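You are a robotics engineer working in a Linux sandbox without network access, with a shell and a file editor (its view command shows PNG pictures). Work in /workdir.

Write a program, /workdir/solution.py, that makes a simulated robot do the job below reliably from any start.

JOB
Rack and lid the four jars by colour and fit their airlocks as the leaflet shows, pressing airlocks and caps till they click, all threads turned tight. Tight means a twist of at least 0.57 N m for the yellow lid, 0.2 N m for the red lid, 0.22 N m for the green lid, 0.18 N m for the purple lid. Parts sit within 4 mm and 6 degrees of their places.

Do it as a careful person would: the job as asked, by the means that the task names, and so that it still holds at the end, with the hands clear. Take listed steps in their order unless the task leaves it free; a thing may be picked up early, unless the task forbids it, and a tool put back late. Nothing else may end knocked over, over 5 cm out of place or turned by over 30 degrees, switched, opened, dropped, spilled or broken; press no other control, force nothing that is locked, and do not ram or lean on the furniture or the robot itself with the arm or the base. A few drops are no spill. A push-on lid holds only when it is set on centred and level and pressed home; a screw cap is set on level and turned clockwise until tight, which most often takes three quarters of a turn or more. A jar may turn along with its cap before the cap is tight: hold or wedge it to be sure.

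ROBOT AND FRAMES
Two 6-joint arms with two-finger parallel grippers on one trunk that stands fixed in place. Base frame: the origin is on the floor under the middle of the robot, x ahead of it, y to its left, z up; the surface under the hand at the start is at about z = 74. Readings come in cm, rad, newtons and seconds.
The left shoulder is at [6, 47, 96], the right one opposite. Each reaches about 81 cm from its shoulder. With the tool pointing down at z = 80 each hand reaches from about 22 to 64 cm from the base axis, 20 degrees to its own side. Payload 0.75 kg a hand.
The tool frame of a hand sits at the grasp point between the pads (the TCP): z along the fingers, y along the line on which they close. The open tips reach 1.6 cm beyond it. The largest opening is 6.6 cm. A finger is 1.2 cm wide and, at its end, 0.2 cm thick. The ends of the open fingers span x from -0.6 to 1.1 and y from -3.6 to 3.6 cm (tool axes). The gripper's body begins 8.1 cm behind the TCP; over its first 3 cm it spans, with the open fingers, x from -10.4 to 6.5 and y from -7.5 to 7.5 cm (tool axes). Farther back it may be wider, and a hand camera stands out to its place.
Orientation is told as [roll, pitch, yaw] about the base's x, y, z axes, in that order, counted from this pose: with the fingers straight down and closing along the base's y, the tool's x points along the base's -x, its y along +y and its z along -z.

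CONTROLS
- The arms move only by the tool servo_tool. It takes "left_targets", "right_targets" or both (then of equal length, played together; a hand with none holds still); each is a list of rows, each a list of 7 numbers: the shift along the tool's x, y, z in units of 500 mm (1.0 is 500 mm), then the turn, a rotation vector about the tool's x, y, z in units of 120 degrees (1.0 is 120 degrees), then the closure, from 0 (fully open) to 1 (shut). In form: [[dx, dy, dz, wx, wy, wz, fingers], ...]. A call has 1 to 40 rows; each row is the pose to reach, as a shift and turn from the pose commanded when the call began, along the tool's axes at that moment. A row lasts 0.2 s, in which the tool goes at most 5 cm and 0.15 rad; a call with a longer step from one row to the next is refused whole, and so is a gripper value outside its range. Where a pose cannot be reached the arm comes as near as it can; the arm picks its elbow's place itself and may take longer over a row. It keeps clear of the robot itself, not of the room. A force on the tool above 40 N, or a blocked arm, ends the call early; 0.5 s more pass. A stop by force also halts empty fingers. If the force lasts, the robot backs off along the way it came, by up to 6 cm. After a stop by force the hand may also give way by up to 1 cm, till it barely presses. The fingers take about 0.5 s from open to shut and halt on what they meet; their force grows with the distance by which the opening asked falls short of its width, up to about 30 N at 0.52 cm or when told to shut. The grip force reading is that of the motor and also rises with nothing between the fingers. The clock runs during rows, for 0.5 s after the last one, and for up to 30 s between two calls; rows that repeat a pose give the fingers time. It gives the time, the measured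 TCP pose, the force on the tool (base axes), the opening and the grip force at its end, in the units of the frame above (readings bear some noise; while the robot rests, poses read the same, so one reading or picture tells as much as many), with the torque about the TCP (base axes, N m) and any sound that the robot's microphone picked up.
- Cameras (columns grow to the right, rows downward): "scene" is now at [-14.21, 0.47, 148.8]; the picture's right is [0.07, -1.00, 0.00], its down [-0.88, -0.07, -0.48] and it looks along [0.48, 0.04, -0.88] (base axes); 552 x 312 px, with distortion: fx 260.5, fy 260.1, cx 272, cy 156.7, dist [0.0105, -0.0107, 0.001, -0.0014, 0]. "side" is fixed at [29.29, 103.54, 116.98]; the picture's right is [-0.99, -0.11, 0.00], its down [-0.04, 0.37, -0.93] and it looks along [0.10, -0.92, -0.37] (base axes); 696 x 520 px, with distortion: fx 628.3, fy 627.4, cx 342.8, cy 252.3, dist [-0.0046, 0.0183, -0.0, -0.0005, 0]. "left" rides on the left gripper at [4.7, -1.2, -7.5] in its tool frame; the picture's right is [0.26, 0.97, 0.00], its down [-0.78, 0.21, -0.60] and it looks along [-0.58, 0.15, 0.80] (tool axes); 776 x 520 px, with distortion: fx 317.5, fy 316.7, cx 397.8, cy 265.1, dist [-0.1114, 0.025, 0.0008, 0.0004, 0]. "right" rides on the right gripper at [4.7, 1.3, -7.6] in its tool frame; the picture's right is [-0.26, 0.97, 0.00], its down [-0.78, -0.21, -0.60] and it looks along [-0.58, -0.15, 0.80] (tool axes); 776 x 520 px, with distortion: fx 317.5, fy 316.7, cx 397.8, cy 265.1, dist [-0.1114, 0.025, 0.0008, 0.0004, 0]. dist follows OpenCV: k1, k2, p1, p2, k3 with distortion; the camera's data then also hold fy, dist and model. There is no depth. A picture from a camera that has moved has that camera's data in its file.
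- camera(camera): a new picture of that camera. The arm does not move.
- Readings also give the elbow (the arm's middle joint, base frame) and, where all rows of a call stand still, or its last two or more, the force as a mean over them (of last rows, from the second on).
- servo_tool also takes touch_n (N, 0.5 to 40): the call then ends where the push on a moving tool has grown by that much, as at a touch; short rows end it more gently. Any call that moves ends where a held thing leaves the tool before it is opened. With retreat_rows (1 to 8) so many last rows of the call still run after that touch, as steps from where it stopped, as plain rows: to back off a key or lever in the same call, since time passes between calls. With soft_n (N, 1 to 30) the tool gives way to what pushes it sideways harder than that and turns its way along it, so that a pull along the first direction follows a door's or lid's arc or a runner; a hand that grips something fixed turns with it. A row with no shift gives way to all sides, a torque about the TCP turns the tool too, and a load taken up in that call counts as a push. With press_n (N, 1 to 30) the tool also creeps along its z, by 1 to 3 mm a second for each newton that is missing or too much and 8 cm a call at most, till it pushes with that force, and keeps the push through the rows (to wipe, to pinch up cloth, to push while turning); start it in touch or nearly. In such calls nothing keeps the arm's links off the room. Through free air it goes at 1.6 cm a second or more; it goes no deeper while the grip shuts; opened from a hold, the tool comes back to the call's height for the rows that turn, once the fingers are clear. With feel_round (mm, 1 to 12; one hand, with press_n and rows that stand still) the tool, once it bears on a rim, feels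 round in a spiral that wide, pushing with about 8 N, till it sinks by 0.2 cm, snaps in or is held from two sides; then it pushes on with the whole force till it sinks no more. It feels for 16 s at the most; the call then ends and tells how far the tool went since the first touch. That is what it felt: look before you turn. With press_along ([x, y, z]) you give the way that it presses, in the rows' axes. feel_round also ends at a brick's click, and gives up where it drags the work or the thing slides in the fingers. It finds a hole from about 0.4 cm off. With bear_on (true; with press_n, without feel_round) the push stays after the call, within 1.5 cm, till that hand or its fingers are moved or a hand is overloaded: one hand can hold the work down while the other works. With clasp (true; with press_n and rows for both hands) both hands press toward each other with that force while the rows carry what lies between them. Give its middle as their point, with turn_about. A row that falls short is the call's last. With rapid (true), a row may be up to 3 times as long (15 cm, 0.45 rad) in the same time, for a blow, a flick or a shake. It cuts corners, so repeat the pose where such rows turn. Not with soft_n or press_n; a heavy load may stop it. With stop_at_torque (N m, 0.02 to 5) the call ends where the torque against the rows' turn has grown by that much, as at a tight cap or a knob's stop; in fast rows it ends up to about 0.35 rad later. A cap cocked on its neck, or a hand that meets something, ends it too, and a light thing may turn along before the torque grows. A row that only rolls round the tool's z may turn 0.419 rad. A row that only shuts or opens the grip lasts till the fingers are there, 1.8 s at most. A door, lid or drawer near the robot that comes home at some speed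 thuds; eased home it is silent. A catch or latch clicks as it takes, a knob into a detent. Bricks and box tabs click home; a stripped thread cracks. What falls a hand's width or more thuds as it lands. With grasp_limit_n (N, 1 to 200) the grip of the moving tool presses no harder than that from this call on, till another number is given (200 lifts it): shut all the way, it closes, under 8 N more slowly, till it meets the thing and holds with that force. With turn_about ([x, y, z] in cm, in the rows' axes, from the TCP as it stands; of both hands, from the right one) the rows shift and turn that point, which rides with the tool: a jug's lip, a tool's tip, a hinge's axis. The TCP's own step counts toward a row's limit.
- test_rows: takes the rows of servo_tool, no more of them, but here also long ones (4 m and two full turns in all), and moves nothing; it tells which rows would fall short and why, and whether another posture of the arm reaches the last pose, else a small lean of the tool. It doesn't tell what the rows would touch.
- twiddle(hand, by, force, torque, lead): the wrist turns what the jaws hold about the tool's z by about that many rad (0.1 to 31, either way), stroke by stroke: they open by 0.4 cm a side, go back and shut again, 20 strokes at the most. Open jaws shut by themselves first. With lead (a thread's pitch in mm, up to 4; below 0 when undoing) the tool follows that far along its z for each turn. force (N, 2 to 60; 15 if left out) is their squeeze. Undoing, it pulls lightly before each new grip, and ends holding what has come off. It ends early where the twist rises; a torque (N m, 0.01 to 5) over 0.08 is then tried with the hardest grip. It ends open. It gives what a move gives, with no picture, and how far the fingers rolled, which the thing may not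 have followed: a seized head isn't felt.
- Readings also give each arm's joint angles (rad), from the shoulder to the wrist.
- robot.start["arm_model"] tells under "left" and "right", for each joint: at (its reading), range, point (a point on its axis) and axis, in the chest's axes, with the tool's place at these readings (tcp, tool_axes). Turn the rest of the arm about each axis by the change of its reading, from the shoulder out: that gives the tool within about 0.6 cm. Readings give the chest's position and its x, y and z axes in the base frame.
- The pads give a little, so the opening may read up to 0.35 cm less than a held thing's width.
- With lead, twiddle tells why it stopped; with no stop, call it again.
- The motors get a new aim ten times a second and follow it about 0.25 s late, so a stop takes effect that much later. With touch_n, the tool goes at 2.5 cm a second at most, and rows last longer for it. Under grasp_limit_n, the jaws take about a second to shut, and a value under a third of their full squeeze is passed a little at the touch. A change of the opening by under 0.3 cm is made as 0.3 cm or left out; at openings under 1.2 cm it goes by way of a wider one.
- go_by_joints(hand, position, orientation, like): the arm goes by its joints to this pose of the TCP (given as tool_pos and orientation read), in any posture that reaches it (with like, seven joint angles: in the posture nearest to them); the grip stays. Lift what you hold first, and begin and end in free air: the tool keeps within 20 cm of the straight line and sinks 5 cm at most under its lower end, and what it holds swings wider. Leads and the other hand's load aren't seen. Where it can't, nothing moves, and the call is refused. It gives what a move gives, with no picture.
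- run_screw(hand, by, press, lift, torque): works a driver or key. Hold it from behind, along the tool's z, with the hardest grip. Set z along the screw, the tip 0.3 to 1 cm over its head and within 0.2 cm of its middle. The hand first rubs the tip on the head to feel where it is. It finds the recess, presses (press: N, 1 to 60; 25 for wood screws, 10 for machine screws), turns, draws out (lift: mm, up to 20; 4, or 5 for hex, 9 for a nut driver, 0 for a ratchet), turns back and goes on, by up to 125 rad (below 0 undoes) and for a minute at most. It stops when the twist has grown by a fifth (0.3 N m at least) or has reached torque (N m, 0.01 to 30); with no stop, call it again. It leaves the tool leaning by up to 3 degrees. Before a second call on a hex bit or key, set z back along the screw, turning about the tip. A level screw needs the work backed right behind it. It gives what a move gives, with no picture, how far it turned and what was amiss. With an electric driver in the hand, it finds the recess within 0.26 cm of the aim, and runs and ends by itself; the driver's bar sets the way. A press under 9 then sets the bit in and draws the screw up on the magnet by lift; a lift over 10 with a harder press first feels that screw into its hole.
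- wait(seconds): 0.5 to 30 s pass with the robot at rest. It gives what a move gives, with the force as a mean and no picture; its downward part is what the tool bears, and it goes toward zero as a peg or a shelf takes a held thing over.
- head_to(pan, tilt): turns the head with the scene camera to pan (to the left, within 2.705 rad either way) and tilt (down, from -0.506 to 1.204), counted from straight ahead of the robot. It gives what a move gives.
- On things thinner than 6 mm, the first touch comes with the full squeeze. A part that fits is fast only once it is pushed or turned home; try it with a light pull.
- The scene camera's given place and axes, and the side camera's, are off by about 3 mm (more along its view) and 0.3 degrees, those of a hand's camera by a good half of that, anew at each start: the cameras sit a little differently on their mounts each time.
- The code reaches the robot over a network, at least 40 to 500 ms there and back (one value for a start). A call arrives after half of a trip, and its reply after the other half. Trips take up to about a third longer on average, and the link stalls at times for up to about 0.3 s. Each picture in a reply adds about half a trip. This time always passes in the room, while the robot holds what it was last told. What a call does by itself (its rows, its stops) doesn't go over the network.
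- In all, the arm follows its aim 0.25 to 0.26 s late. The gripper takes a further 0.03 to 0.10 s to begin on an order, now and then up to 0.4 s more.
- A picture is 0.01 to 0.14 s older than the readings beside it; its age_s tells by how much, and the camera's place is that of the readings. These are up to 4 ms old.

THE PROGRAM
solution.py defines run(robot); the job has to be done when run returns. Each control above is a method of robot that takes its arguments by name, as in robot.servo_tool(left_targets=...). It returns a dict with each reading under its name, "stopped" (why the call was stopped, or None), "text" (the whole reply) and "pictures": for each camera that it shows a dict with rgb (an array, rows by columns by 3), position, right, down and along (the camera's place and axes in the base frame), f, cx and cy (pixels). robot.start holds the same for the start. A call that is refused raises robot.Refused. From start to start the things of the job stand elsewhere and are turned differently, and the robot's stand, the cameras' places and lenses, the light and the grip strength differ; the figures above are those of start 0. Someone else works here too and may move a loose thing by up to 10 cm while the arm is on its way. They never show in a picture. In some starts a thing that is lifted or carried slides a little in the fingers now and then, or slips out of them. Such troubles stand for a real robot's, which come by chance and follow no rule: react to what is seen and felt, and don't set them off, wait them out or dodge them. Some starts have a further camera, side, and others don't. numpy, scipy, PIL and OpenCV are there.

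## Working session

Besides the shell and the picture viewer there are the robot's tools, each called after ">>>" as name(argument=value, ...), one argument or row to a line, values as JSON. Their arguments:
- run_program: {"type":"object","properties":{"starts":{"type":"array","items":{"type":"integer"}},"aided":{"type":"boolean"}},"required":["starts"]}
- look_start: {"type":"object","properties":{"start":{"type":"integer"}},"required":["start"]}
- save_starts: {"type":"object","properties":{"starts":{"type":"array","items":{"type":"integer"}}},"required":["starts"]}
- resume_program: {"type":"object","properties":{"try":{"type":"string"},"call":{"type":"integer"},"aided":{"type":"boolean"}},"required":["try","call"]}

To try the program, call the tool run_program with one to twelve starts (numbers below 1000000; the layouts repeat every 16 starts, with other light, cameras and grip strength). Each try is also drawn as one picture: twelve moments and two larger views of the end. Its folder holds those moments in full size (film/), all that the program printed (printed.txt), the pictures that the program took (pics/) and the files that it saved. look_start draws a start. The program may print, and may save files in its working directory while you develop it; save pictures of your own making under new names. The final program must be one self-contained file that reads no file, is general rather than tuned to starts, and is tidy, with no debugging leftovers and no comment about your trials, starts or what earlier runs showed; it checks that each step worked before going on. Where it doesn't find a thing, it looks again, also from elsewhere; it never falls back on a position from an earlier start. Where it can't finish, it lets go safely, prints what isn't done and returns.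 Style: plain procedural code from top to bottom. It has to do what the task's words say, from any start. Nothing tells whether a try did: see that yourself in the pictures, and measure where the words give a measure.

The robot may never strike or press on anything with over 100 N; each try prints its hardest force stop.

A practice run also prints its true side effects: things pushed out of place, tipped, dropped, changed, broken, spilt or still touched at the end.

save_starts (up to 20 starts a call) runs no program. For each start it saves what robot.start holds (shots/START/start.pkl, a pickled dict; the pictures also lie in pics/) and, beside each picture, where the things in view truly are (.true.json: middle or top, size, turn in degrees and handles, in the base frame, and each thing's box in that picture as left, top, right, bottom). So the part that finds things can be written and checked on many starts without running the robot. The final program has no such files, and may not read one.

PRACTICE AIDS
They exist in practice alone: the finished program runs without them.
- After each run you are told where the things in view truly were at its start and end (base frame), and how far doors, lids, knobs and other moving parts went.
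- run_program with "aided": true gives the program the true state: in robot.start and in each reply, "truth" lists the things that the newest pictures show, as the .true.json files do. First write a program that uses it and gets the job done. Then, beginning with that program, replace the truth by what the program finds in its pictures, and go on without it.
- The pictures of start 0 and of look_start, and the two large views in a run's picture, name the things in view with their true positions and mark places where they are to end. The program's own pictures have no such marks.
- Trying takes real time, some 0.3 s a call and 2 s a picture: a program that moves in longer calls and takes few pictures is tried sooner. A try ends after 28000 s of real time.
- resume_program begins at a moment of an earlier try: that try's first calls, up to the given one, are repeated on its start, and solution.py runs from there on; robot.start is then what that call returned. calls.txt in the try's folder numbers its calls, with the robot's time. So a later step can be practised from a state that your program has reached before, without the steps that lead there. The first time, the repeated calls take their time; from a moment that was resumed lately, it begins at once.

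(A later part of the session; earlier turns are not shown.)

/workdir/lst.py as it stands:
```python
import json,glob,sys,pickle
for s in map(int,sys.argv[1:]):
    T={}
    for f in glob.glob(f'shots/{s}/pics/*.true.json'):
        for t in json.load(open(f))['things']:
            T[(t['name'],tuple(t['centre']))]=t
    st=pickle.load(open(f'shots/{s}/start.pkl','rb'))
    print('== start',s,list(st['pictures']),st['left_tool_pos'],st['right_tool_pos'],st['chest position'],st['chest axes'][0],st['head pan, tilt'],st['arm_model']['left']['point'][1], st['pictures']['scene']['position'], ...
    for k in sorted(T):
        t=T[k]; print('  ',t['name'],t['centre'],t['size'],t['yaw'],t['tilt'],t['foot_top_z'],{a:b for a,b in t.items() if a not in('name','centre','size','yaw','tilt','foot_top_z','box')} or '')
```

```bash
cd /workdir; python3 lst.py 8 9 10 11 12 13 14 15 | sed -e 's/\[2.2, 2.2, 3.4\]//; s/\[5.6, 5.6, 11.0\]//; s/\[3.2, 3.2, 9.0\]//; s/\[5.3, 5.2, 1.9\]//; s/\[3.8, 3.8, 1.2\]//' | cut -c1-150
```

```text
== start 8 ['scene', 'right', 'left', 'side'] [33.58, 11.28, 103.7] [35.56, -22.02, 100.51] [-0.0, -0.01, 95.99] [1.0, 0.0, 0.0] [0.208, 1.023] [6.0, 
   blue float [32.5, -11.3, 76.7]  -157.0 0 [75.0, 78.4] 
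   blue float [41.7, -31.0, 76.7]  153.0 0 [75.0, 78.4] 
   blue float [47.1, -14.3, 76.7]  -132.0 0 [75.0, 78.4] 
   blue float [47.6, -24.8, 76.7]  76.0 0 [75.0, 78.4] 
   clear airlock [53.1, -18.1, 79.8]  -90.0 0 [75.3, 84.3] 
   clear airlock [53.1, -12.3, 79.8]  -90.0 0 [75.3, 84.3] 
   green banded jar [44.5, 48.2, 80.5]  -89.0 0 [75.0, 86.0] 
   green lid [35.8, 37.2, 75.9]  -90.0 0 [75.0, 76.9] 
   jar rack [49.6, 12.0, 75.8] [36.0, 10.0, 3.6] -90.0 0 [74.0, 77.6] 
   purple banded jar [53.4, 45.0, 80.5]  -90.0 0 [75.0, 86.0] 
   red banded jar [67.4, 52.3, 76.8]  -89.0 90 [73.0, 80.6] 
   red lid [44.6, 37.2, 75.9]  -90.0 0 [75.0, 76.9] 
   white dust cap [34.6, -18.1, 75.6]  -90.0 0 [75.0, 76.2] 
   white dust cap [40.9, -12.4, 75.6]  125.0 0 [75.0, 76.2] 
   yellow banded jar [53.4, 37.2, 80.5]  -90.0 0 [75.0, 86.0] 
   yellow lid [35.8, 45.0, 75.9]  -90.0 0 [75.0, 76.9] 
== start 9 ['scene', 'right', 'left', 'side'] [28.89, 2.64, 104.31] [35.12, -29.65, 101.99] [-0.0, 0.0, 95.98] [1.0, 0.0, 0.0] [0.119, 0.993] [6.0, 47
   blue float [40.1, -28.9, 76.7]  -90.0 0 [75.0, 78.4] 
   blue float [40.2, -24.0, 76.7]  9.0 0 [75.0, 78.4] 
   blue float [40.7, -18.4, 76.7]  46.0 0 [75.0, 78.4] 
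   blue float [54.0, -26.6, 75.7]  1.0 0 [74.0, 77.4] 
   clear airlock [48.1, -23.1, 79.8]  -90.0 0 [75.3, 84.3] 
   clear airlock [48.1, -17.3, 79.8]  -90.0 0 [75.3, 84.3] 
   green banded jar [39.9, 42.0, 80.5]  -1.0 0 [75.0, 86.0] 
   green lid [30.8, 32.2, 75.9]  -90.0 0 [75.0, 76.9] 
   jar rack [40.0, 7.1, 75.8] [36.0, 10.0, 3.6] -94.0 0 [74.0, 77.6] 
   purple banded jar [48.4, 40.0, 80.5]  -90.0 0 [75.0, 86.0] 
   red banded jar [56.5, 47.0, 79.5]  -173.0 0 [74.0, 85.0] 
   red lid [37.5, 32.1, 75.9]  -87.0 0 [75.0, 76.9] 
   white dust cap [27.3, -27.2, 75.6]  -154.0 0 [75.0, 76.2] 
   white dust cap [34.1, -17.3, 75.6]  -90.0 0 [75.0, 76.2] 
   yellow banded jar [48.4, 32.2, 80.5]  -90.0 0 [75.0, 86.0] 
   yellow lid [30.8, 40.0, 75.9]  -90.0 0 [75.0, 76.9] 
== start 10 ['scene', 'right', 'left', 'side'] [34.84, 6.12, 102.82] [37.67, -28.71, 105.9] [0.0, 0.01, 95.99] [1.0, 0.0, 0.0] [0.086, 0.915] [6.0, 47
   blue float [27.0, -27.9, 76.7]  99.0 0 [75.0, 78.4] 
   blue float [32.6, -15.2, 76.7]  27.0 0 [75.0, 78.4] 
   blue float [40.1, -17.3, 76.7]  -90.0 0 [75.0, 78.4] 
   blue float [44.1, -37.0, 76.7]  50.0 0 [75.0, 78.4] 
   clear airlock [48.1, -17.3, 79.8]  -90.0 0 [75.3, 84.3] 
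   clear airlock [51.9, -23.6, 76.6]  173.0 90 [75.0, 78.2] 
   green banded jar [39.6, 47.8, 80.5]  -90.0 0 [75.0, 86.0] 
   green lid [31.0, 33.3, 75.9]  -92.0 0 [75.0, 76.9] 
   jar rack [39.9, 7.3, 75.8] [36.0, 10.0, 3.6] -76.0 0 [74.0, 77.6] 
   purple banded jar [48.4, 40.0, 80.5]  -90.0 0 [75.0, 86.0] 
   red banded jar [51.7, 48.2, 80.5]  -80.0 0 [75.0, 86.0] 
   red lid [39.9, 38.3, 75.9]  40.0 0 [75.0, 76.9] 
   white dust cap [29.6, -23.1, 75.6]  -90.0 0 [75.0, 76.2] 
   white dust cap [35.0, -20.8, 75.6]  83.0 0 [75.0, 76.2] 
   yellow banded jar [48.4, 32.2, 80.5]  -90.0 0 [75.0, 86.0] 
   yellow lid [30.8, 40.0, 75.9]  -90.0 0 [75.0, 76.9] 
== start 11 ['scene', 'right', 'left', 'side'] [35.26, 2.87, 98.35] [36.02, -32.19, 102.05] [0.01, -0.01, 96.02] [1.0, 0.0004, 0.0] [0.141, 1.002] [6.
   blue float [24.8, -29.2, 75.1]  -87.0 89 [73.7, 76.4] 
   blue float [41.4, -16.2, 76.7]  32.0 0 [75.0, 78.4] 
   blue float [41.5, -28.4, 76.7]  -134.0 0 [75.0, 78.4] 
   blue float [54.1, -37.7, 75.7]  -163.0 0 [74.0, 77.4] 
   clear airlock [48.1, -23.1, 79.8]  -90.0 0 [75.3, 84.3] 
   clear airlock [48.1, -17.3, 79.8]  -90.0 0 [75.3, 84.3] 
   green banded jar [39.6, 41.8, 80.5]  -2.0 0 [75.0, 86.0] 
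   green lid [30.8, 32.2, 75.9]  -90.0 0 [75.0, 76.9] 
   jar rack [40.6, 8.3, 75.8] [36.0, 10.0, 3.6] -88.0 0 [74.0, 77.6] 
   purple banded jar [48.4, 40.0, 80.5]  -90.0 0 [75.0, 86.0] 
   red banded jar [61.4, 52.5, 76.8]  -68.0 90 [73.0, 80.6] 
   red lid [39.8, 33.9, 75.9]  41.0 0 [75.0, 76.9] 
   white dust cap [29.6, -23.1, 75.6]  -90.0 0 [75.0, 76.2] 
   white dust cap [34.1, -17.3, 75.6]  -90.0 0 [75.0, 76.2] 
   yellow banded jar [48.4, 32.2, 80.5]  -90.0 0 [75.0, 86.0] 
   yellow lid [30.8, 40.0, 75.9]  -90.0 0 [75.0, 76.9] 
== start 12 ['scene', 'right', 'left', 'side'] [35.39, -0.43, 95.91] [36.29, -33.67, 105.89] [0.03, 0.01, 96.01] [1.0, 0.0, 0.0] [0.152, 0.723] [6.0, 
   blue float [30.5, -34.4, 75.7]  -141.0 0 [74.0, 77.4] 
   blue float [40.2, -27.4, 76.7]  115.0 0 [75.0, 78.4] 
   blue float [44.2, -32.2, 76.7]  66.0 0 [75.0, 78.4] 
   blue float [59.9, -31.0, 75.1]  96.0 89 [73.7, 76.4] 
   clear airlock [53.1, -28.1, 79.8]  -90.0 0 [75.3, 84.3] 
   clear airlock [53.1, -22.3, 79.8]  -90.0 0 [75.3, 84.3] 
   green banded jar [41.8, 55.1, 76.8]  2.0 90 [73.8, 79.8] 
   green lid [35.8, 27.2, 75.9]  -90.0 0 [75.0, 76.9] 
   jar rack [44.7, 1.3, 75.8] [36.0, 10.0, 3.6] -93.0 0 [74.0, 77.6] 
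   purple banded jar [53.4, 35.0, 80.5]  -90.0 0 [75.0, 86.0] 
   red banded jar [55.3, 43.3, 80.5]  -22.0 0 [75.0, 86.0] 
   red lid [43.1, 32.9, 75.9]  113.0 0 [75.0, 76.9] 
   white dust cap [33.0, -26.5, 75.6]  -163.0 0 [75.0, 76.2] 
   white dust cap [39.1, -22.3, 75.6]  -90.0 0 [75.0, 76.2] 
   yellow banded jar [53.4, 27.2, 80.5]  -90.0 0 [75.0, 86.0] 
   yellow lid [35.8, 35.0, 75.9]  -90.0 0 [75.0, 76.9] 
== start 13 ['scene', 'right', 'left', 'side'] [35.36, -0.94, 95.95] [39.35, -40.62, 102.75] [0.02, 0.0, 96.01] [1.0, 0.0, 0.0] [0.197, 0.771] [6.0, 4
   blue float [32.4, -34.9, 76.7]  85.0 0 [75.0, 78.4] 
   blue float [41.6, -28.3, 76.7]  90.0 0 [75.0, 78.4] 
   blue float [45.1, -33.9, 76.7]  -90.0 0 [75.0, 78.4] 
   blue float [46.8, -40.8, 76.7]  25.0 0 [75.0, 78.4] 
   clear airlock [53.1, -28.1, 79.8]  -90.0 0 [75.3, 84.3] 
   clear airlock [53.1, -22.3, 79.8]  -90.0 0 [75.3, 84.3] 
   green banded jar [43.8, 45.9, 80.5]  -86.0 0 [75.0, 86.0] 
   green lid [33.2, 27.2, 75.9]  84.0 0 [75.0, 76.9] 
   jar rack [48.6, 2.5, 75.8] [36.0, 10.0, 3.6] -90.0 0 [74.0, 77.6] 
   purple banded jar [52.8, 35.1, 80.5]  -90.0 0 [75.0, 86.0] 
   red banded jar [52.1, 46.3, 80.5]  103.0 0 [75.0, 86.0] 
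   red lid [44.0, 29.9, 75.9]  140.0 0 [75.0, 76.9] 
   white dust cap [34.6, -28.1, 75.6]  -90.0 0 [75.0, 76.2] 
   white dust cap [39.1, -22.3, 75.6]  -90.0 0 [75.0, 76.2] 
   yellow banded jar [52.8, 27.3, 80.5]  -90.0 0 [75.0, 86.0] 
   yellow lid [34.1, 38.0, 75.9]  62.0 0 [75.0, 76.9] 
== start 14 ['scene', 'right', 'left', 'side'] [35.39, 0.1, 98.16] [34.41, -41.05, 106.82] [-0.01, -0.0, 96.01] [1.0, 0.0, 0.0] [0.126, 1.047] [6.0, 4
   blue float [32.7, -26.1, 76.7]  -83.0 0 [75.0, 78.4] 
   blue float [44.3, -40.1, 76.7]  -75.0 0 [75.0, 78.4] 
   blue float [45.1, -33.1, 76.7]  -90.0 0 [75.0, 78.4] 
   blue float [53.8, -50.9, 75.1]  177.0 89 [73.7, 76.4] 
   clear airlock [53.1, -33.1, 79.8]  -90.0 0 [75.3, 84.3] 
   clear airlock [53.1, -27.3, 79.8]  -90.0 0 [75.3, 84.3] 
   green banded jar [42.0, 41.0, 80.5]  136.0 0 [75.0, 86.0] 
   green lid [35.8, 22.2, 75.9]  -90.0 0 [75.0, 76.9] 
   jar rack [49.6, -3.0, 75.8] [36.0, 10.0, 3.6] -90.0 0 [74.0, 77.6] 
   purple banded jar [66.3, 25.7, 76.8]  94.0 90 [73.1, 80.5] 
   red banded jar [57.3, 40.7, 80.5]  -123.0 0 [75.0, 86.0] 
   red lid [45.1, 26.0, 75.9]  -80.0 0 [75.0, 76.9] 
   white dust cap [37.3, -33.1, 75.6]  -171.0 0 [75.0, 76.2] 
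   white dust cap [39.1, -27.3, 75.6]  -90.0 0 [75.0, 76.2] 
   yellow banded jar [53.4, 22.2, 80.5]  -90.0 0 [75.0, 86.0] 
   yellow lid [35.8, 30.0, 75.9]  -90.0 0 [75.0, 76.9] 
== start 15 ['scene', 'right', 'left', 'side'] [34.56, 7.69, 98.93] [38.41, -28.5, 107.57] [-0.0, 0.01, 96.01] [1.0, 0.0, 0.0] [0.29, 0.991] [6.0, 47.
   blue float [29.9, -18.4, 75.1]  -88.0 90 [73.7, 76.4] 
   blue float [39.4, -24.4, 76.7]  92.0 0 [75.0, 78.4] 
   blue float [47.0, -18.4, 76.7]  -58.0 0 [75.0, 78.4] 
   blue float [55.9, -33.0, 76.7]  179.0 0 [75.0, 78.4] 
   clear airlock [53.1, -23.1, 79.8]  -90.0 0 [75.3, 84.3] 
   clear airlock [53.1, -17.3, 79.8]  -90.0 0 [75.3, 84.3] 
   green banded jar [43.7, 49.0, 80.5]  -87.0 0 [75.0, 86.0] 
   green lid [35.7, 32.9, 75.9]  -87.0 0 [75.0, 76.9] 
   jar rack [45.8, 7.4, 75.8] [36.0, 10.0, 3.6] -101.0 0 [74.0, 77.6] 
   purple banded jar [52.9, 41.7, 80.5]  -87.0 0 [75.0, 86.0] 
   red banded jar [59.5, 48.8, 79.5]  1.0 0 [74.0, 85.0] 
   red lid [44.5, 33.4, 75.9]  -87.0 0 [75.0, 76.9] 
   white dust cap [34.6, -23.1, 75.6]  -90.0 0 [75.0, 76.2] 
   white dust cap [41.3, -15.5, 75.6]  169.0 0 [75.0, 76.2] 
   yellow banded jar [53.3, 33.9, 80.5]  -87.0 0 [75.0, 86.0] 
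   yellow lid [35.3, 40.7, 75.9]  -87.0 0 [75.0, 76.9] 
```

View /workdir/v/scenes0.png

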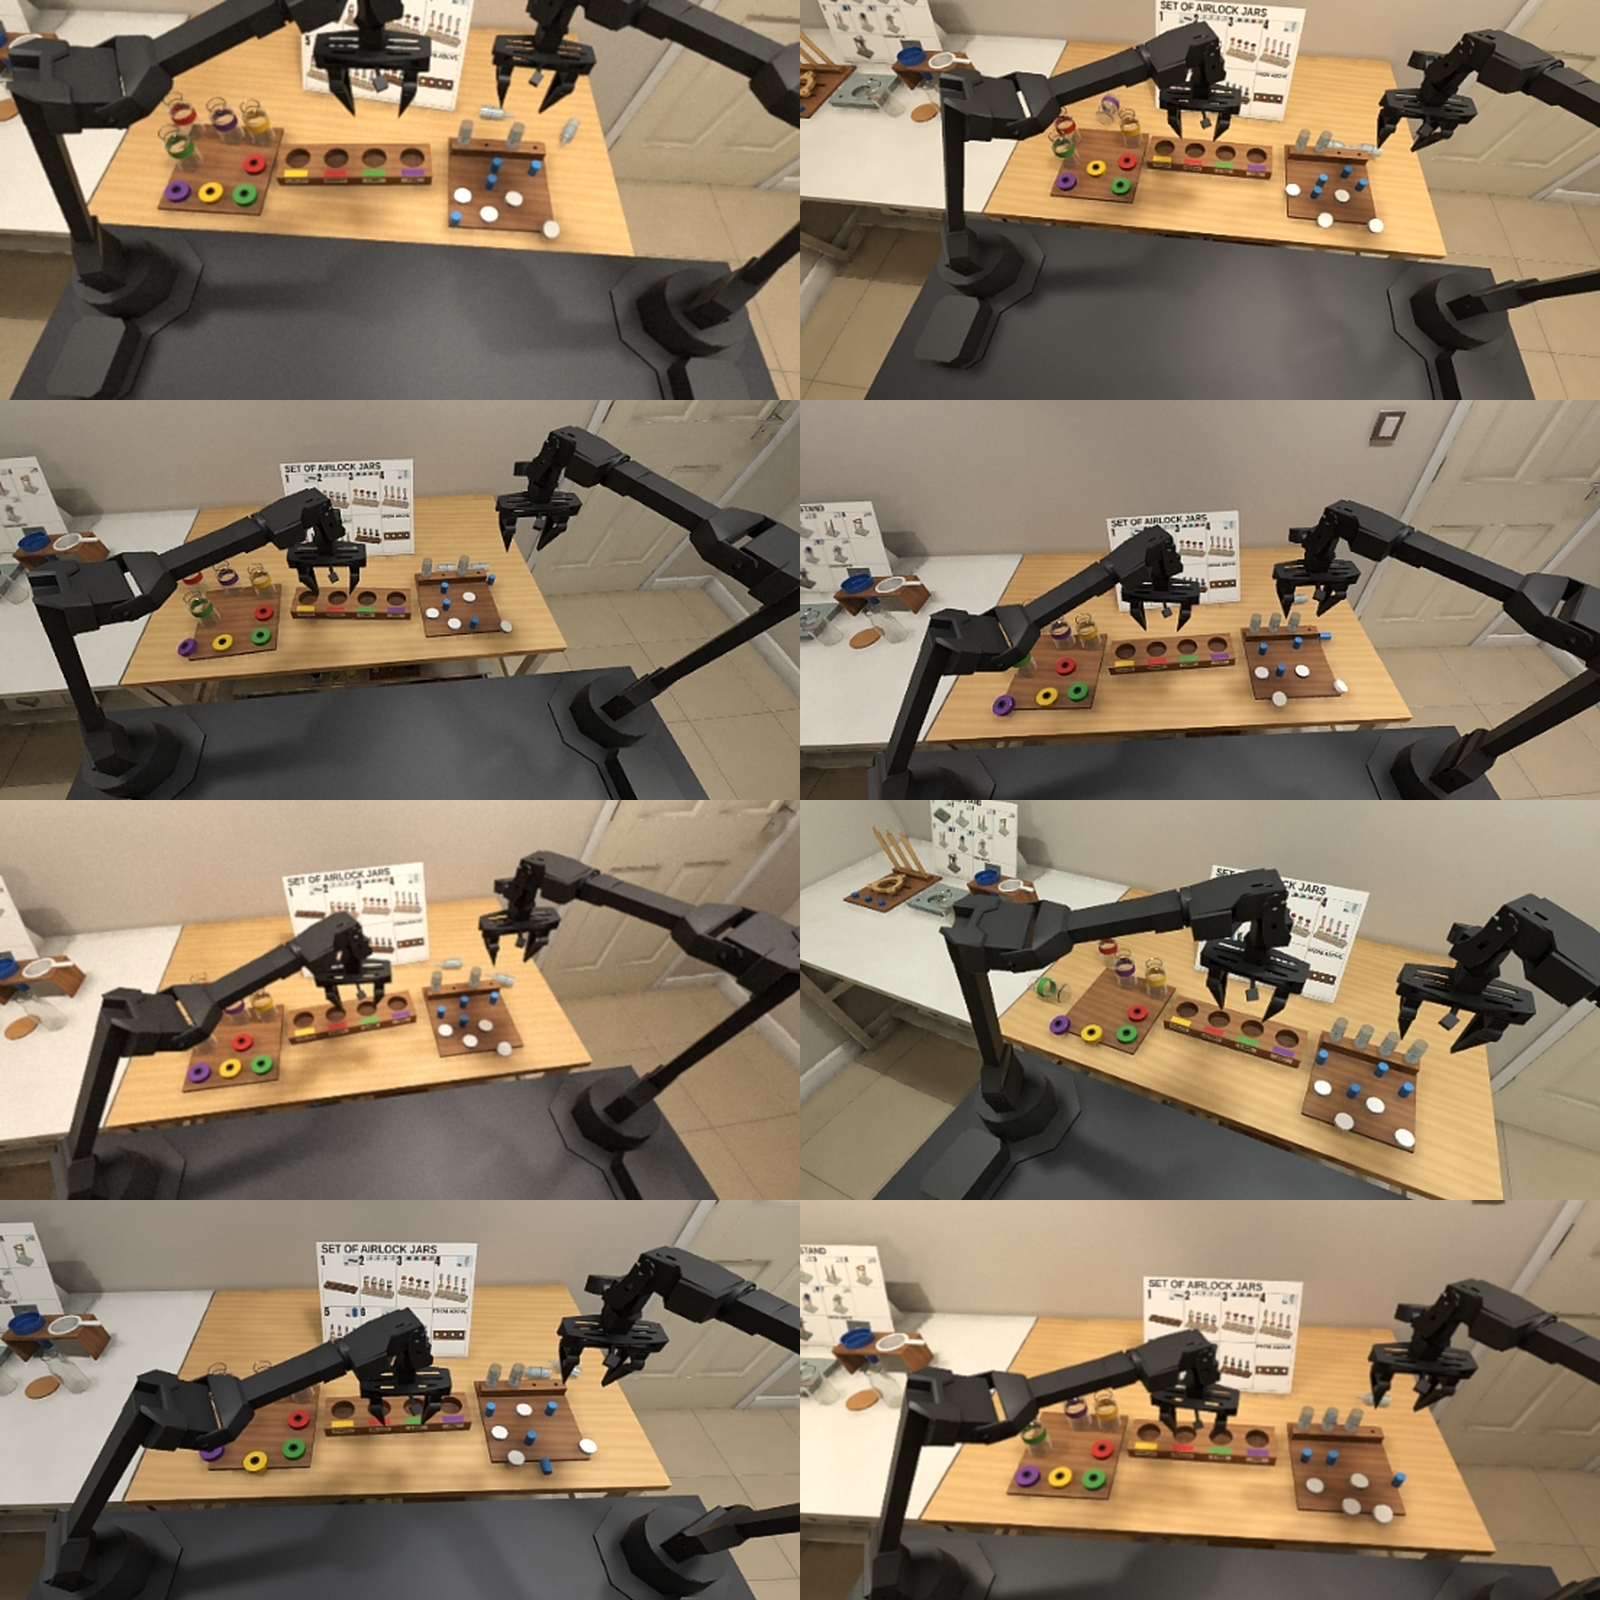

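View /workdir/v/scenes1.png

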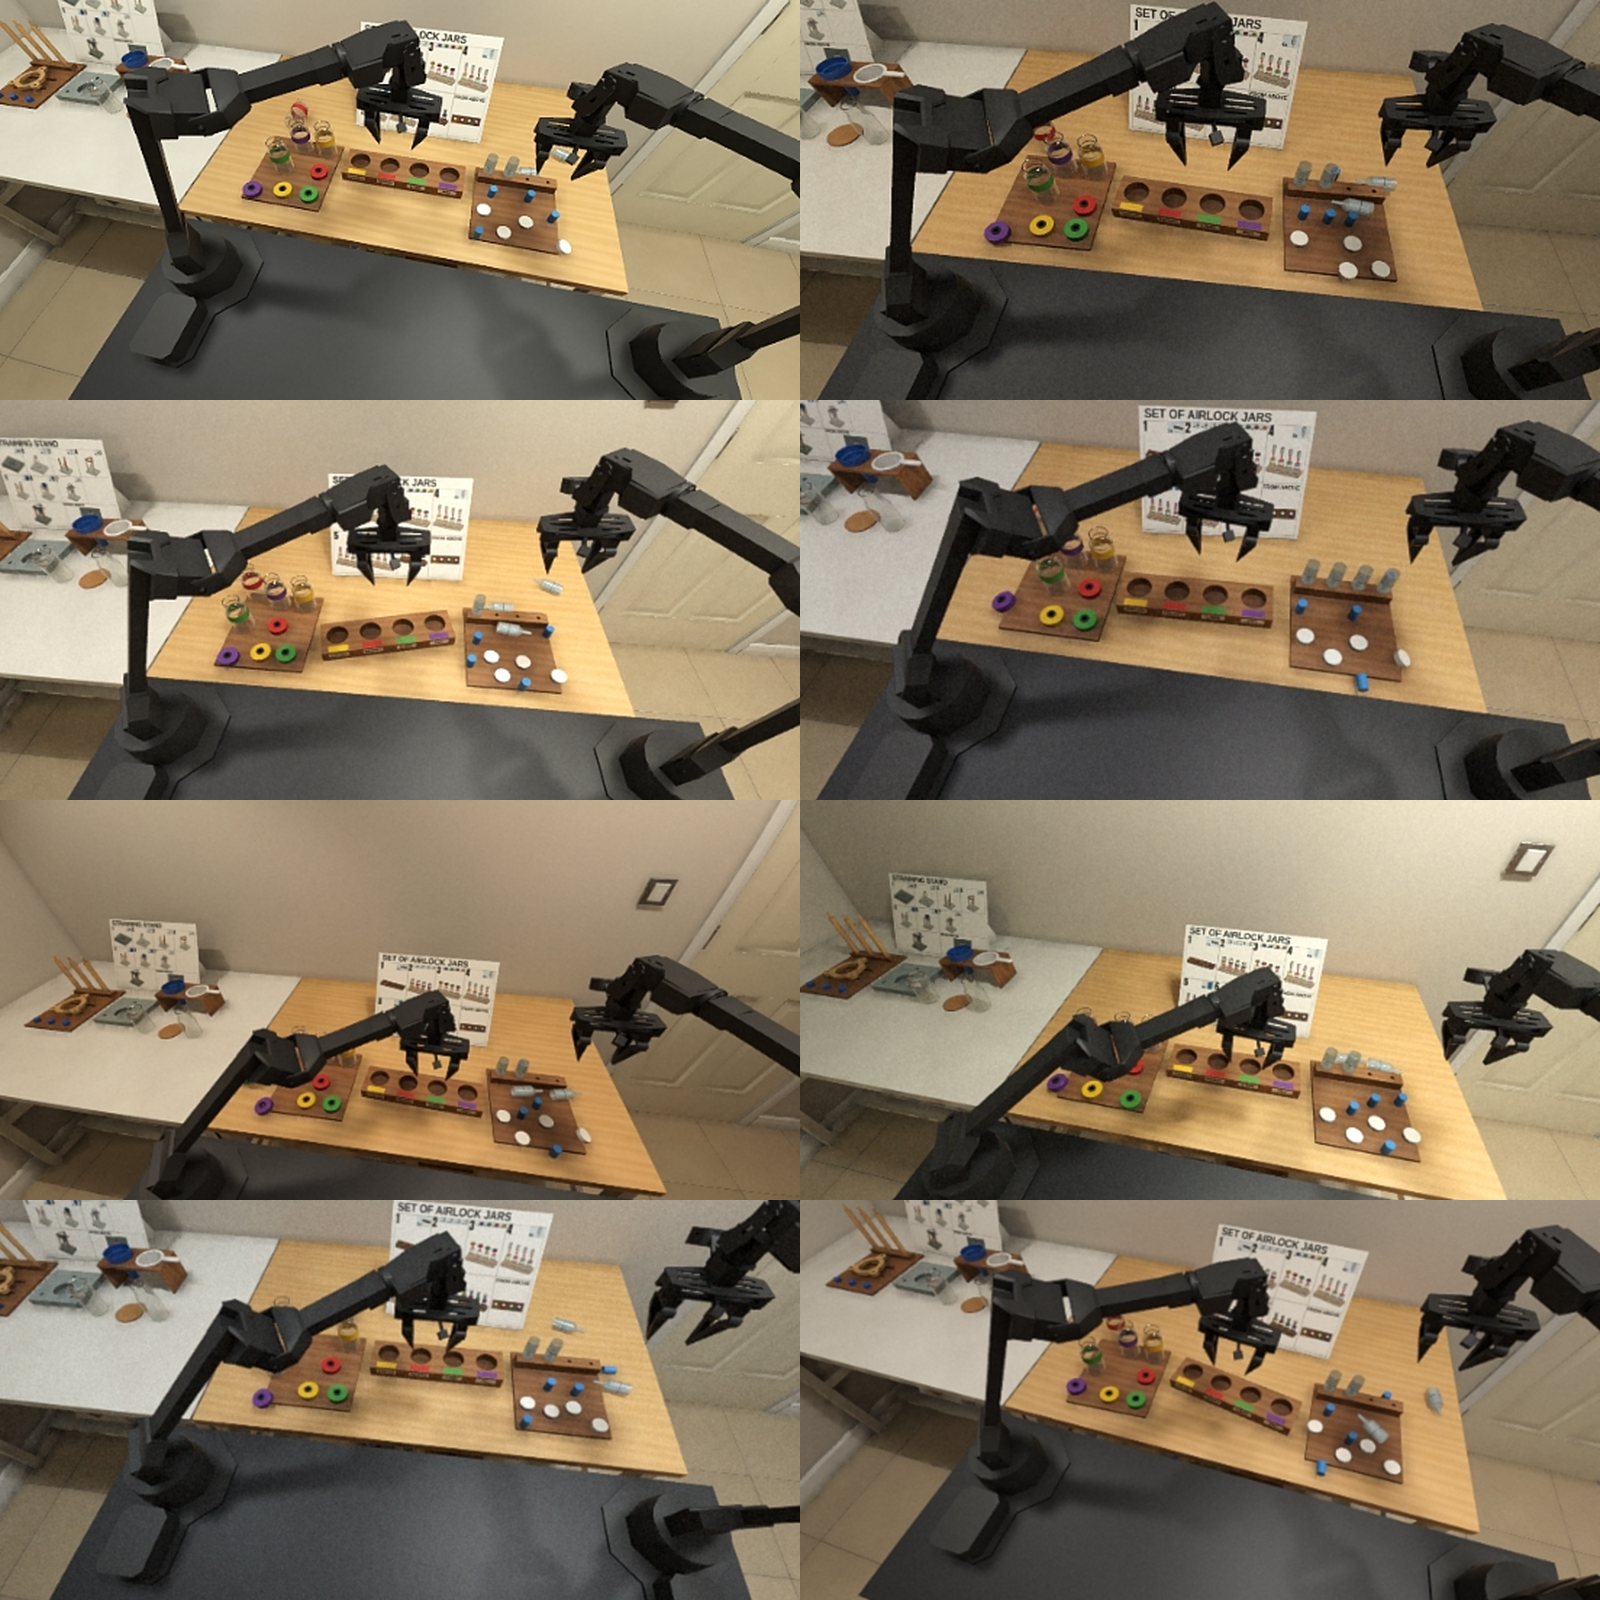

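```bash
cd /workdir; python3 -c "
from PIL import Image
im=Image.open('shots/2/pics/000_left.png').rotate(180); im.resize((1552,1040),Image.LANCZOS).save('v/a.png')
"
```

```text
(no output)
```

View /workdir/v/a.png

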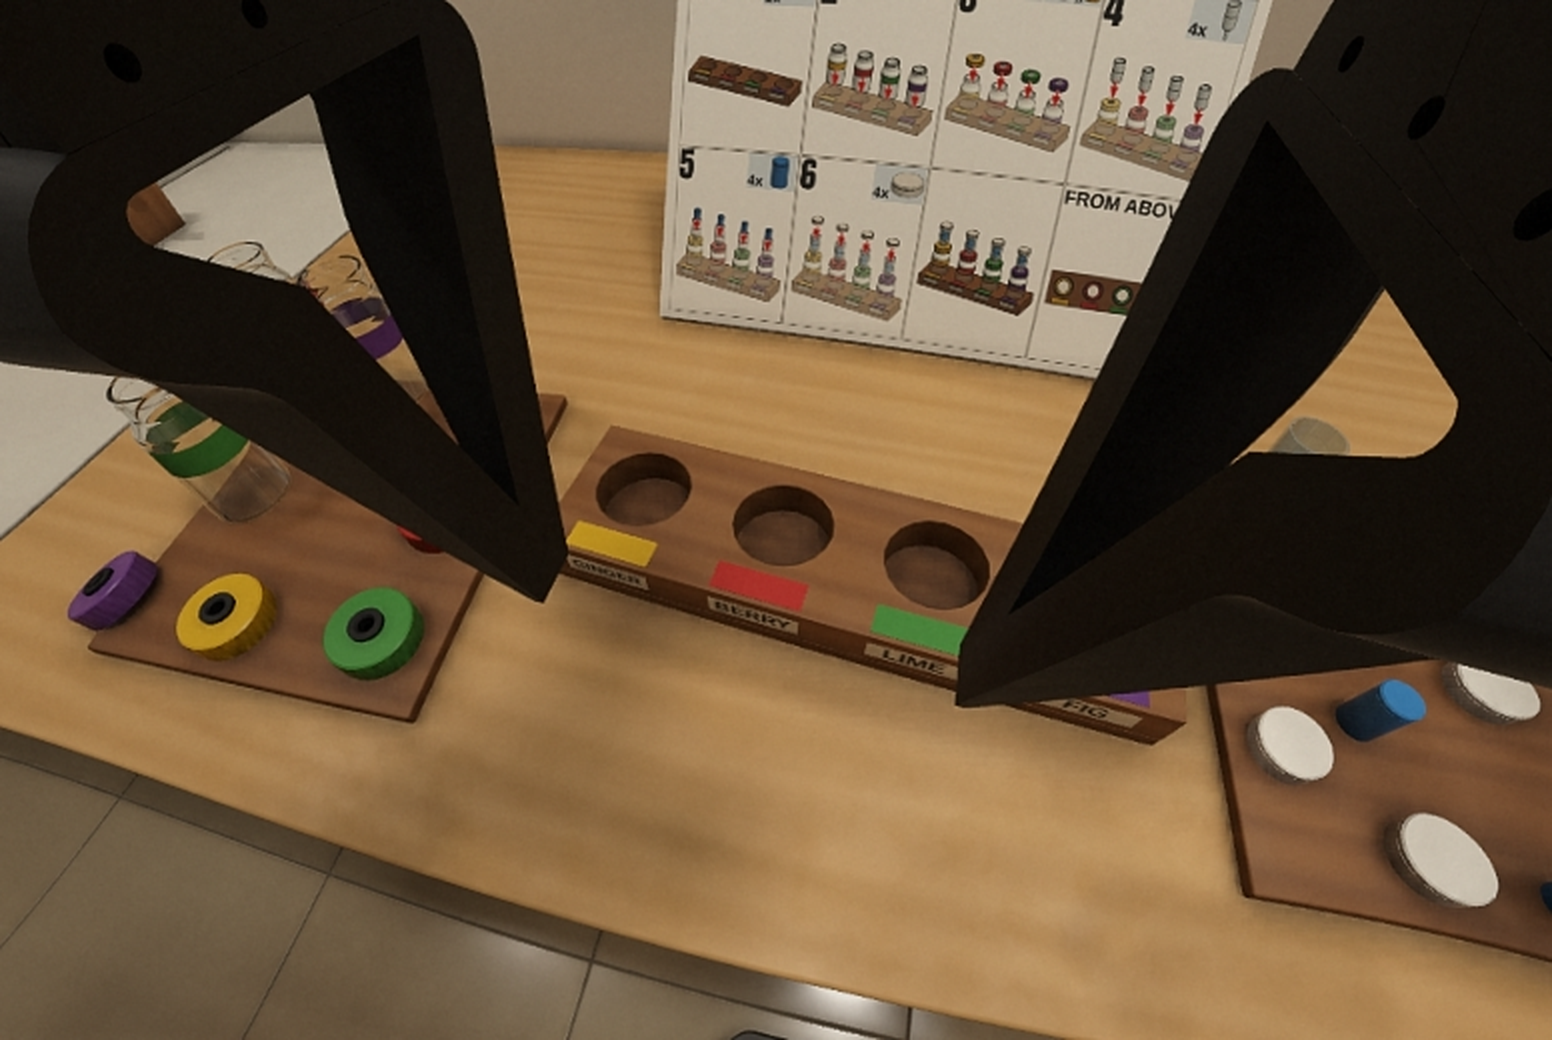

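```bash
cd /workdir; mkdir -p src; cat > kin0.py <<'E'
import pickle, numpy as np
from scipy.spatial.transform import Rotation as Rot
np.set_printoptions(precision=3,suppress=True,linewidth=160)
for s in (0,1,5):
  st=pickle.load(open(f'shots/{s}/start.pkl','rb'))
  for h in ('left','right'):
    m=st['arm_model'][h]
    # to zero configuration
    P=np.array(m['point']);A=np.array(m['axis']);t=np.array(m['tcp']);R=np.array(m['tool_axes']).T
    for i in range(7):
        if i==2: continue
        Q=Rot.from_rotvec(A[i]/np.linalg.norm(A[i])*(-m['at'][i])).as_matrix()
        p=P[i].copy()
        P[i:]=(P[i:]-p)@Q.T+p;A[i:]=A[i:]@Q.T;t=Q@(t-p)+p;R=Q@R
    print(s,h);print(np.c_[P,A]);print(t,R.ravel())
E
python3 kin0.py
```

```text
0 left
[[ 6.    47.    -4.81   0.     0.    -1.   ]
 [ 6.    47.     0.     0.     1.     0.   ]
 [ 6.    47.     0.     0.     0.     0.   ]
 [11.957 46.996 29.999  0.     1.    -0.   ]
 [11.955 46.997 50.     0.     0.    -1.   ]
 [11.954 47.004 59.998  0.     1.    -0.   ]
 [11.957 46.998 70.469  0.     0.    -1.   ]]
[11.949 47.001 79.97 ] [ 1.     0.001 -0.001 -0.001  1.    -0.     0.001  0.     1.   ]
0 right
[[  6.    -47.     -4.8     0.      0.      1.   ]
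 [  6.    -47.      0.     -0.      1.      0.   ]
 [  6.    -47.      0.      0.      0.      0.   ]
 [ 11.954 -47.005  29.999  -0.      1.     -0.   ]
 [ 11.954 -47.003  49.996  -0.      0.      1.   ]
 [ 11.948 -46.999  59.997  -0.      1.     -0.   ]
 [ 11.948 -46.999  70.478  -0.     -0.      1.   ]]
[ 11.938 -46.999  79.978] [ 1.    -0.001 -0.001  0.001  1.    -0.     0.001 -0.     1.   ]
1 left
[[ 6.    47.    -4.8    0.     0.    -1.   ]
 [ 6.    47.     0.    -0.     1.     0.   ]
 [ 6.    47.     0.     0.     0.     0.   ]
 [11.952 46.999 29.998 -0.     1.     0.   ]
 [11.948 46.995 50.    -0.    -0.    -1.   ]
 [11.951 47.    59.999 -0.     1.    -0.   ]
 [11.944 47.    70.48  -0.     0.    -1.   ]]
[11.94  47.006 79.971] [ 1.     0.001 -0.001 -0.001  1.    -0.     0.001  0.     1.   ]
1 right
[[  6.    -47.     -4.81    0.      0.      1.   ]
 [  6.    -47.      0.     -0.      1.      0.   ]
 [  6.    -47.      0.      0.      0.      0.   ]
 [ 11.953 -47.     29.995  -0.      1.     -0.   ]
 [ 11.95  -46.996  50.     -0.      0.      1.   ]
 [ 11.95  -46.996  59.992  -0.      1.     -0.   ]
 [ 11.942 -47.001  70.462  -0.      0.      1.   ]]
[ 11.941 -46.999  79.963] [ 1.    -0.001 -0.001  0.001  1.     0.     0.001  0.     1.   ]
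5 left
[[ 6.    47.    -4.8    0.     0.    -1.   ]
 [ 6.    47.     0.    -0.     1.     0.   ]
 [ 6.    47.     0.     0.     0.     0.   ]
 [11.962 47.002 30.001 -0.     1.     0.   ]
 [11.963 46.998 49.995  0.    -0.    -1.   ]
 [11.959 47.002 60.002  0.     1.     0.   ]
 [11.964 46.994 70.484 -0.     0.    -1.   ]]
[11.949 46.996 79.984] [ 1.     0.001 -0.001 -0.001  1.    -0.     0.001  0.     1.   ]
5 right
[[  6.    -47.     -4.81    0.      0.      1.   ]
 [  6.    -47.      0.      0.      1.      0.   ]
 [  6.    -47.      0.      0.      0.      0.   ]
 [ 11.949 -47.003  30.004   0.      1.     -0.   ]
 [ 11.947 -47.001  50.007  -0.      0.      1.   ]
 [ 11.945 -46.996  60.006  -0.      1.      0.   ]
 [ 11.943 -47.003  70.487  -0.     -0.      1.   ]]
[ 11.935 -47.006  79.988] [ 1.    -0.001 -0.001  0.001  1.    -0.     0.001  0.     1.   ]
```

```bash
cd /workdir; cat > solution.py <<'E'
import numpy as np, pickle, time, os
from scipy.spatial.transform import Rotation as Rot
R0=np.diag([-1.,1,-1])
def rot(v): return Rot.from_rotvec(v).as_matrix()
def Rof(o): return Rot.from_euler('xyz',o).as_matrix()@R0
def Rz(a): return rot([0,0,np.radians(a)])
def Ry(a): return rot([0,np.radians(a),0])
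S={}
LOG=[]
def keep(r,tag):
    S['r']=r if 'left_tool_pos' in r else S['r']
    LOG.append((tag,dict(r))); return r
def move(robot,goal):
    r=S['r']; D={}; n=1
    for h,(p,R,g) in goal.items():
        Rc=Rof(r[h+'_orientation']); d=Rc.T@(np.array(p)-r[h+'_tool_pos']); w=Rot.from_matrix(Rc.T@R).as_rotvec()
        D[h]=(d,w,g); n=max(n,int(np.ceil(max(np.linalg.norm(d)/3,np.linalg.norm(w)/.12))))
    kw={h+'_targets':[list(d*min(1,(i+1)/n)/50)+list(w*min(1,(i+1)/n)/np.radians(120))+[g] for i in range(n+1)] for h,(d,w,g) in D.items()}
    t=time.time(); r=keep(robot.servo_tool(**kw),'move')
    for h,(p,R,g) in goal.items():
        print(h,'err',np.round(np.array(r[h+'_tool_pos'])-p,2),np.round(np.degrees(Rot.from_matrix(Rof(r[h+'_orientation'])@R.T).as_rotvec()),2),r[h+'_ft_force'],r['t'],r['stopped'],list(r['pictures']),round(time.time()-t,2))
    return r
def cam(robot,c):
    t=time.time(); r=keep(robot.camera(camera=c),c); print('cam',c,r.get('t'),round(time.time()-t,2)); return r
def run(robot):
    keep(robot.start,'start')
    print(os.getcwd())
    r=move(robot,{'left':([25,50,105],Rz(0),0),'right':([25,-50,105],Rz(0),0)})
    print(r['text'][:1500])
    r=keep(robot.head_to(pan=0.1,tilt=0.9),'head'); print(list(r['pictures']))
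    r=cam(robot,'scene'); print(list(r), r['text'][:600])
    move(robot,{'left':([40,45,100],Rz(0),0),'right':([40,-22,100],Rz(0),0)})
    cam(robot,'left');cam(robot,'right')
    move(robot,{'left':([30.8,37.2,88],Rz(0),0),'right':([48.1,-12.3,90],Rz(0),0)})
    cam(robot,'left');cam(robot,'right')
    move(robot,{'left':([30.8,37.2,82],Rz(-90),0),'right':([48.1,-12.3,86.5],Rz(0),0)})
    cam(robot,'left');cam(robot,'right')
    move(robot,{'left':([30.8,37.2,95],Rz(0),0),'right':([40,-15,90],Rz(0),0)})
    move(robot,{'left':([39.6,52.8,89],Rz(0),0),'right':([33,-16,82],Rz(0),0)})
    cam(robot,'left');cam(robot,'right')
    move(robot,{'left':([39.6,45,97],Rz(0),1),'right':([40,-16,97],Rz(0),1)})
    cam(robot,'left');cam(robot,'right')
    move(robot,{'left':([52,16,95],Rz(-15)@Ry(-65),0),'right':([58,-23,90],Rz(20),0)})
    cam(robot,'left');cam(robot,'right');cam(robot,'scene');cam(robot,'side')
    move(robot,{'left':([40,22,84],Rz(0),0),'right':([60,-23,81],Rz(20)@Ry(-10),0)})
    cam(robot,'left');cam(robot,'right');cam(robot,'side')
    pickle.dump(LOG,open('log.pkl','wb'))
E
```

```text
(no output)
```

>>> run_program(
  starts=[0],
  aided=true,
)

```text
start 0: the program ran to its end; ended at 21 s after 28 calls; force stops 0; side effects: none; picture: runs/002_start0/film.png
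truly, at the start (base frame, cm): jar rack middle [41.4, 13.1, 75.8], turned -85.0 degrees; yellow banded jar middle [48.4, 37.2, 80.5], turned -90.0 degrees; blue float middle [42.7, -20.2, 76.7], turned 79.0 degrees; red banded jar middle [49.5, 55.4, 80.5], turned -96.0 degrees; blue float middle [37.7, -18.7, 76.7], turned -24.0 degrees; green banded jar middle [39.6, 52.8, 80.5], turned -90.0 degrees; blue float middle [27.3, -10.5, 76.7], turned 173.0 degrees; purple banded jar middle [48.4, 45.0, 80.5], turned -90.0 degrees; blue float middle [42.5, -29.2, 76.7], turned -116.0 degrees; yellow lid middle [30.8, 45.0, 75.9], turned -90.0 degrees; clear airlock middle [48.1, -12.3, 79.8], turned -90.0 degrees; white dust cap middle [34.1, -12.3, 75.6], turned -90.0 degrees; red lid middle [39.6, 37.2, 75.9], turned -90.0 degrees; clear airlock middle [61.0, -22.1, 75.6], turned 172.0 degrees; white dust cap middle [29.6, -18.1, 75.6], turned -90.0 degrees; green lid middle [30.8, 37.2, 75.9], turned -90.0 degrees
truly, at the end (base frame, cm): jar rack middle [41.4, 13.1, 75.8], turned -85.0 degrees; yellow banded jar middle [48.4, 37.2, 80.5], turned -90.0 degrees; blue float middle [42.7, -20.2, 76.7], turned 79.0 degrees; red banded jar middle [49.5, 55.4, 80.5], turned -96.0 degrees; blue float middle [37.7, -18.7, 76.7], turned -24.0 degrees; green banded jar middle [39.6, 52.8, 80.5], turned -90.0 degrees; blue float middle [27.3, -10.5, 76.7], turned 173.0 degrees; purple banded jar middle [48.4, 45.0, 80.5], turned -90.0 degrees; blue float middle [42.5, -29.2, 76.7], turned -116.0 degrees; yellow lid middle [30.8, 45.0, 75.9], turned -90.0 degrees; clear airlock middle [48.1, -12.3, 79.8], turned -90.0 degrees; white dust cap middle [34.1, -12.3, 75.6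], turned -90.0 degrees; red lid middle [39.6, 37.2, 75.9], turned -90.0 degrees; clear airlock middle [61.0, -22.1, 75.6], turned 172.0 degrees; white dust cap middle [29.6, -18.1, 75.6], turned -90.0 degrees; green lid middle [30.8, 37.2, 75.9], turned -90.0 degrees
oint angles: [0.428, 0.431, 0.0, 1.312, 0.394, 2.187, 0.518]
right_elbow: [22.31, -39.6, 120.82]
right hand out of reach, approached as far as the arm can: row 8 (row 8: joint 5 at its end (1 is at the shoulder); short by 0.4 cm and 0.052 rad)
left joints allow a turn about the tool's z of: [3.84, -2.094]
right joints allow a turn about the tool's z of: [2.443, -3.491]
chest position: [0.0, 0.0, 96.0]
chest axes: [[1.0, 0.0, 0.0], [0.0, 1.0, 0.0], [0.0, 0.0, 1.0]]
head pan, tilt: [0.073, 1.072]
[]
cam scene None 0.57
['stopped', 'text', 'taken', 'truth', 'pictures'] taken
left err [-12.54 -26.27   6.16] [  -0.   -126.37   -0.66] [10.6, -8.9, 3.1] 5.3 None [] 0.88
right err [-6.09 -5.38  2.7 ] [ 2.9000e-01 -1.2946e+02  9.0000e-02] [-0.1, -0.2, 2.8] 5.3 None [] 0.88
cam left None 0.96
cam right None 0.95
left err [ -3.37 -18.18  17.96] [ 9.0000e-02 -1.2505e+02 -1.8000e-01] [10.4, -8.8, 3.0] 7.5 None [] 1.15
right err [-14.19 -15.09  12.59] [ 1.3000e-01 -1.2929e+02 -4.0000e-02] [-2.8, -0.8, 2.1] 7.5 None [] 1.15
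cam left None 0.79
cam right None 0.83
left err [ -3.4  -18.14  23.93] [-94.04 -94.07  48.67] [10.1, -7.4, 2.3] 9.5 None [] 1.09
right err [-14.21 -15.04  15.9 ] [ 1.6000e-01 -1.2861e+02  3.0000e-02] [-7.1, -2.0, 0.6] 9.5 None [] 1.09
cam left None 0.97
cam right None 0.89
left err [ -3.5  -18.01  10.75] [   0.2  -124.42   -0.39] [8.8, -7.2, 2.6] 11.5 None [] 0.95
right err [ -6.14 -12.36  12.35] [ 1.3000e-01 -1.2838e+02  6.0000e-02] [3.3, 1.9, 4.6] 11.5 None [] 0.95
left err [-12.27 -33.32  16.6 ] [ 6.600e-01 -1.235e+02 -9.000e-02] [8.8, -6.1, 3.5] 12.6 None [] 0.86
right err [  0.86 -11.31  20.2 ] [ 7.0000e-02 -1.2803e+02 -7.0000e-02] [-0.4, 0.3, 2.9] 12.6 None [] 0.86
cam left None 0.82
cam right None 0.84
left err [-12.37 -25.39   8.45] [   0.62 -122.87   -0.14] [7.3, -7.2, 2.9] 14.6 None [] 0.86
right err [ -6.2  -11.25   5.15] [ 3.0000e-02 -1.2775e+02 -2.3000e-01] [1.7, 0.5, 4.4] 14.6 None [] 0.86
cam left None 0.94
cam right None 0.84
left err [-24.75   3.66  10.49] [ -7.13 -57.43  14.14] [-2.6, 0.3, -0.5] 16.6 None [] 0.96
right err [-24.22  -4.21  11.89] [  22.22 -125.45  -11.22] [-5.0, -0.8, -0.1] 16.6 None [] 0.96
cam left None 0.8
cam right None 0.81
cam scene None 0.58
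cam side None 0.89
left err [-12.69  -2.28  21.48] [ 1.0000e-01 -1.2259e+02  5.7000e-01] [2.9, -2.8, 4.6] 19.6 None [] 0.95
right err [-26.23  -4.23  20.86] [  20.43 -115.51  -12.81] [1.7, 1.0, 4.5] 19.6 None [] 0.95
cam left None 0.8
cam right None 0.82
cam side None 0.81
```

```bash
cd /workdir; ls -la runs/002_start0 runs/002_start0/pics | head -40; head -c 600 runs/002_start0/printed.txt; head -5 runs/002_start0/calls.txt | cut -c1-300; sed -i 's/^    r=S\[.r.\]; D={}; n=1/    goal={h:(p,R@R0,g) for h,(p,R,g) in goal.items()}\n&/; s/print(r\[.text.\]\[:1500\])/pass/' solution.py
```

```text
runs/002_start0:
total 24672
drwxr-xr-x 4 agent agent     4096 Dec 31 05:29 .
drwxr-xr-x 3 agent agent     4096 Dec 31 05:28 ..
-rw-r--r-- 1 agent agent      493 Jan  1  1970 calls.txt
drwxr-xr-x 2 agent agent     4096 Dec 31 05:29 film
-rw-r--r-- 1 agent agent   947429 Jan  1  1970 film.png
-rw-r--r-- 1 agent agent 24284078 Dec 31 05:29 log.pkl
drwxr-xr-x 2 agent agent     4096 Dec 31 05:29 pics
-rw-r--r-- 1 agent agent     3223 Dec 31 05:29 printed.txt
-rw-r--r-- 1 agent agent     2670 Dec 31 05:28 solution.py

runs/002_start0/pics:
total 10600
drwxr-xr-x 2 agent agent   4096 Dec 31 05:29 .
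drwxr-xr-x 4 agent agent   4096 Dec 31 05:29 ..
-rw-r--r-- 1 agent agent    269 Jan  1  1970 000_left.json
-rw-r--r-- 1 agent agent 614655 Jan  1  1970 000_left.png
-rw-r--r-- 1 agent agent    276 Jan  1  1970 000_right.json
-rw-r--r-- 1 agent agent 439397 Jan  1  1970 000_right.png
-rw-r--r-- 1 agent agent    270 Jan  1  1970 000_scene.json
-rw-r--r-- 1 agent agent 259269 Jan  1  1970 000_scene.png
-rw-r--r-- 1 agent agent    273 Jan  1  1970 000_side.json
-rw-r--r-- 1 agent agent 593605 Jan  1  1970 000_side.png
-rw-r--r-- 1 agent agent    273 Jan  1  1970 003_scene.json
-rw-r--r-- 1 agent agent 262980 Jan  1  1970 003_scene.png
-rw-r--r-- 1 agent agent    274 Jan  1  1970 005_left.json
-rw-r--r-- 1 agent agent 582627 Jan  1  1970 005_left.png
-rw-r--r-- 1 agent agent    276 Jan  1  1970 006_right.json
-rw-r--r-- 1 agent agent 426647 Jan  1  1970 006_right.png
-rw-r--r-- 1 agent agent    273 Jan  1  1970 008_left.json
-rw-r--r-- 1 agent agent 584719 Jan  1  1970 008_left.png
-rw-r--r-- 1 agent agent    278 Jan  1  1970 009_right.json
-rw-r--r-- 1 agent agent 424995 Jan  1  1970 009_right.png
-rw-r--r-- 1 agent agent    274 Jan  1  1970 012_left.json
-rw-r--r-- 1 agent agent 586871 Jan  1  1970 012_left.png
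-rw-r--r-- 1 agent agent    278 Jan  1  1970 013_right.json
-rw-r--r-- 1 agent agent 428418 Jan  1  1970 013_right.png
-rw-r--r-- 1 agent agent    272 Jan  1  1970 016_left.json
-rw-r--r-- 1 agent agent 588346 Jan  1  1970 016_left.png
/workdir/runs/002_start0
left err [  2.52 -31.37   1.11] [  -0.   -126.77   -0.67] [11.2, -9.8, 1.3] 2.3 None [] 1.93
right err [ 8.95 22.61 -2.24] [   0.19 -129.98    0.19] [-3.4, -0.7, 2.4] 2.3 None [] 1.94
t: 2.3
left_tool_pos: [27.52, 18.63, 106.11]
left_orientation: [0.014, 0.929, 0.007]
left_ft_force: [11.2, -9.8, 1.3]
left_wrist_torque: [-0.03, -0.3, 0.2]
left_grip_width: 6.59
left_finger_force: 0.1
left_joint angles: [0.651, 0.405, 0.0, 1.271, 0.625, 2.185, 0.824]
left_elbow: [19.81, 36.51, 121.19]
right_tool_pos: [33.95, -27.39, 102.76]
right_orientation: [-0.002, 0.873, 0.002]
right_1 2.3 s servo_tool
2 3.8 s head_to
3 4.1 s camera
4 5.3 s servo_tool
5 5.6 s camera
```

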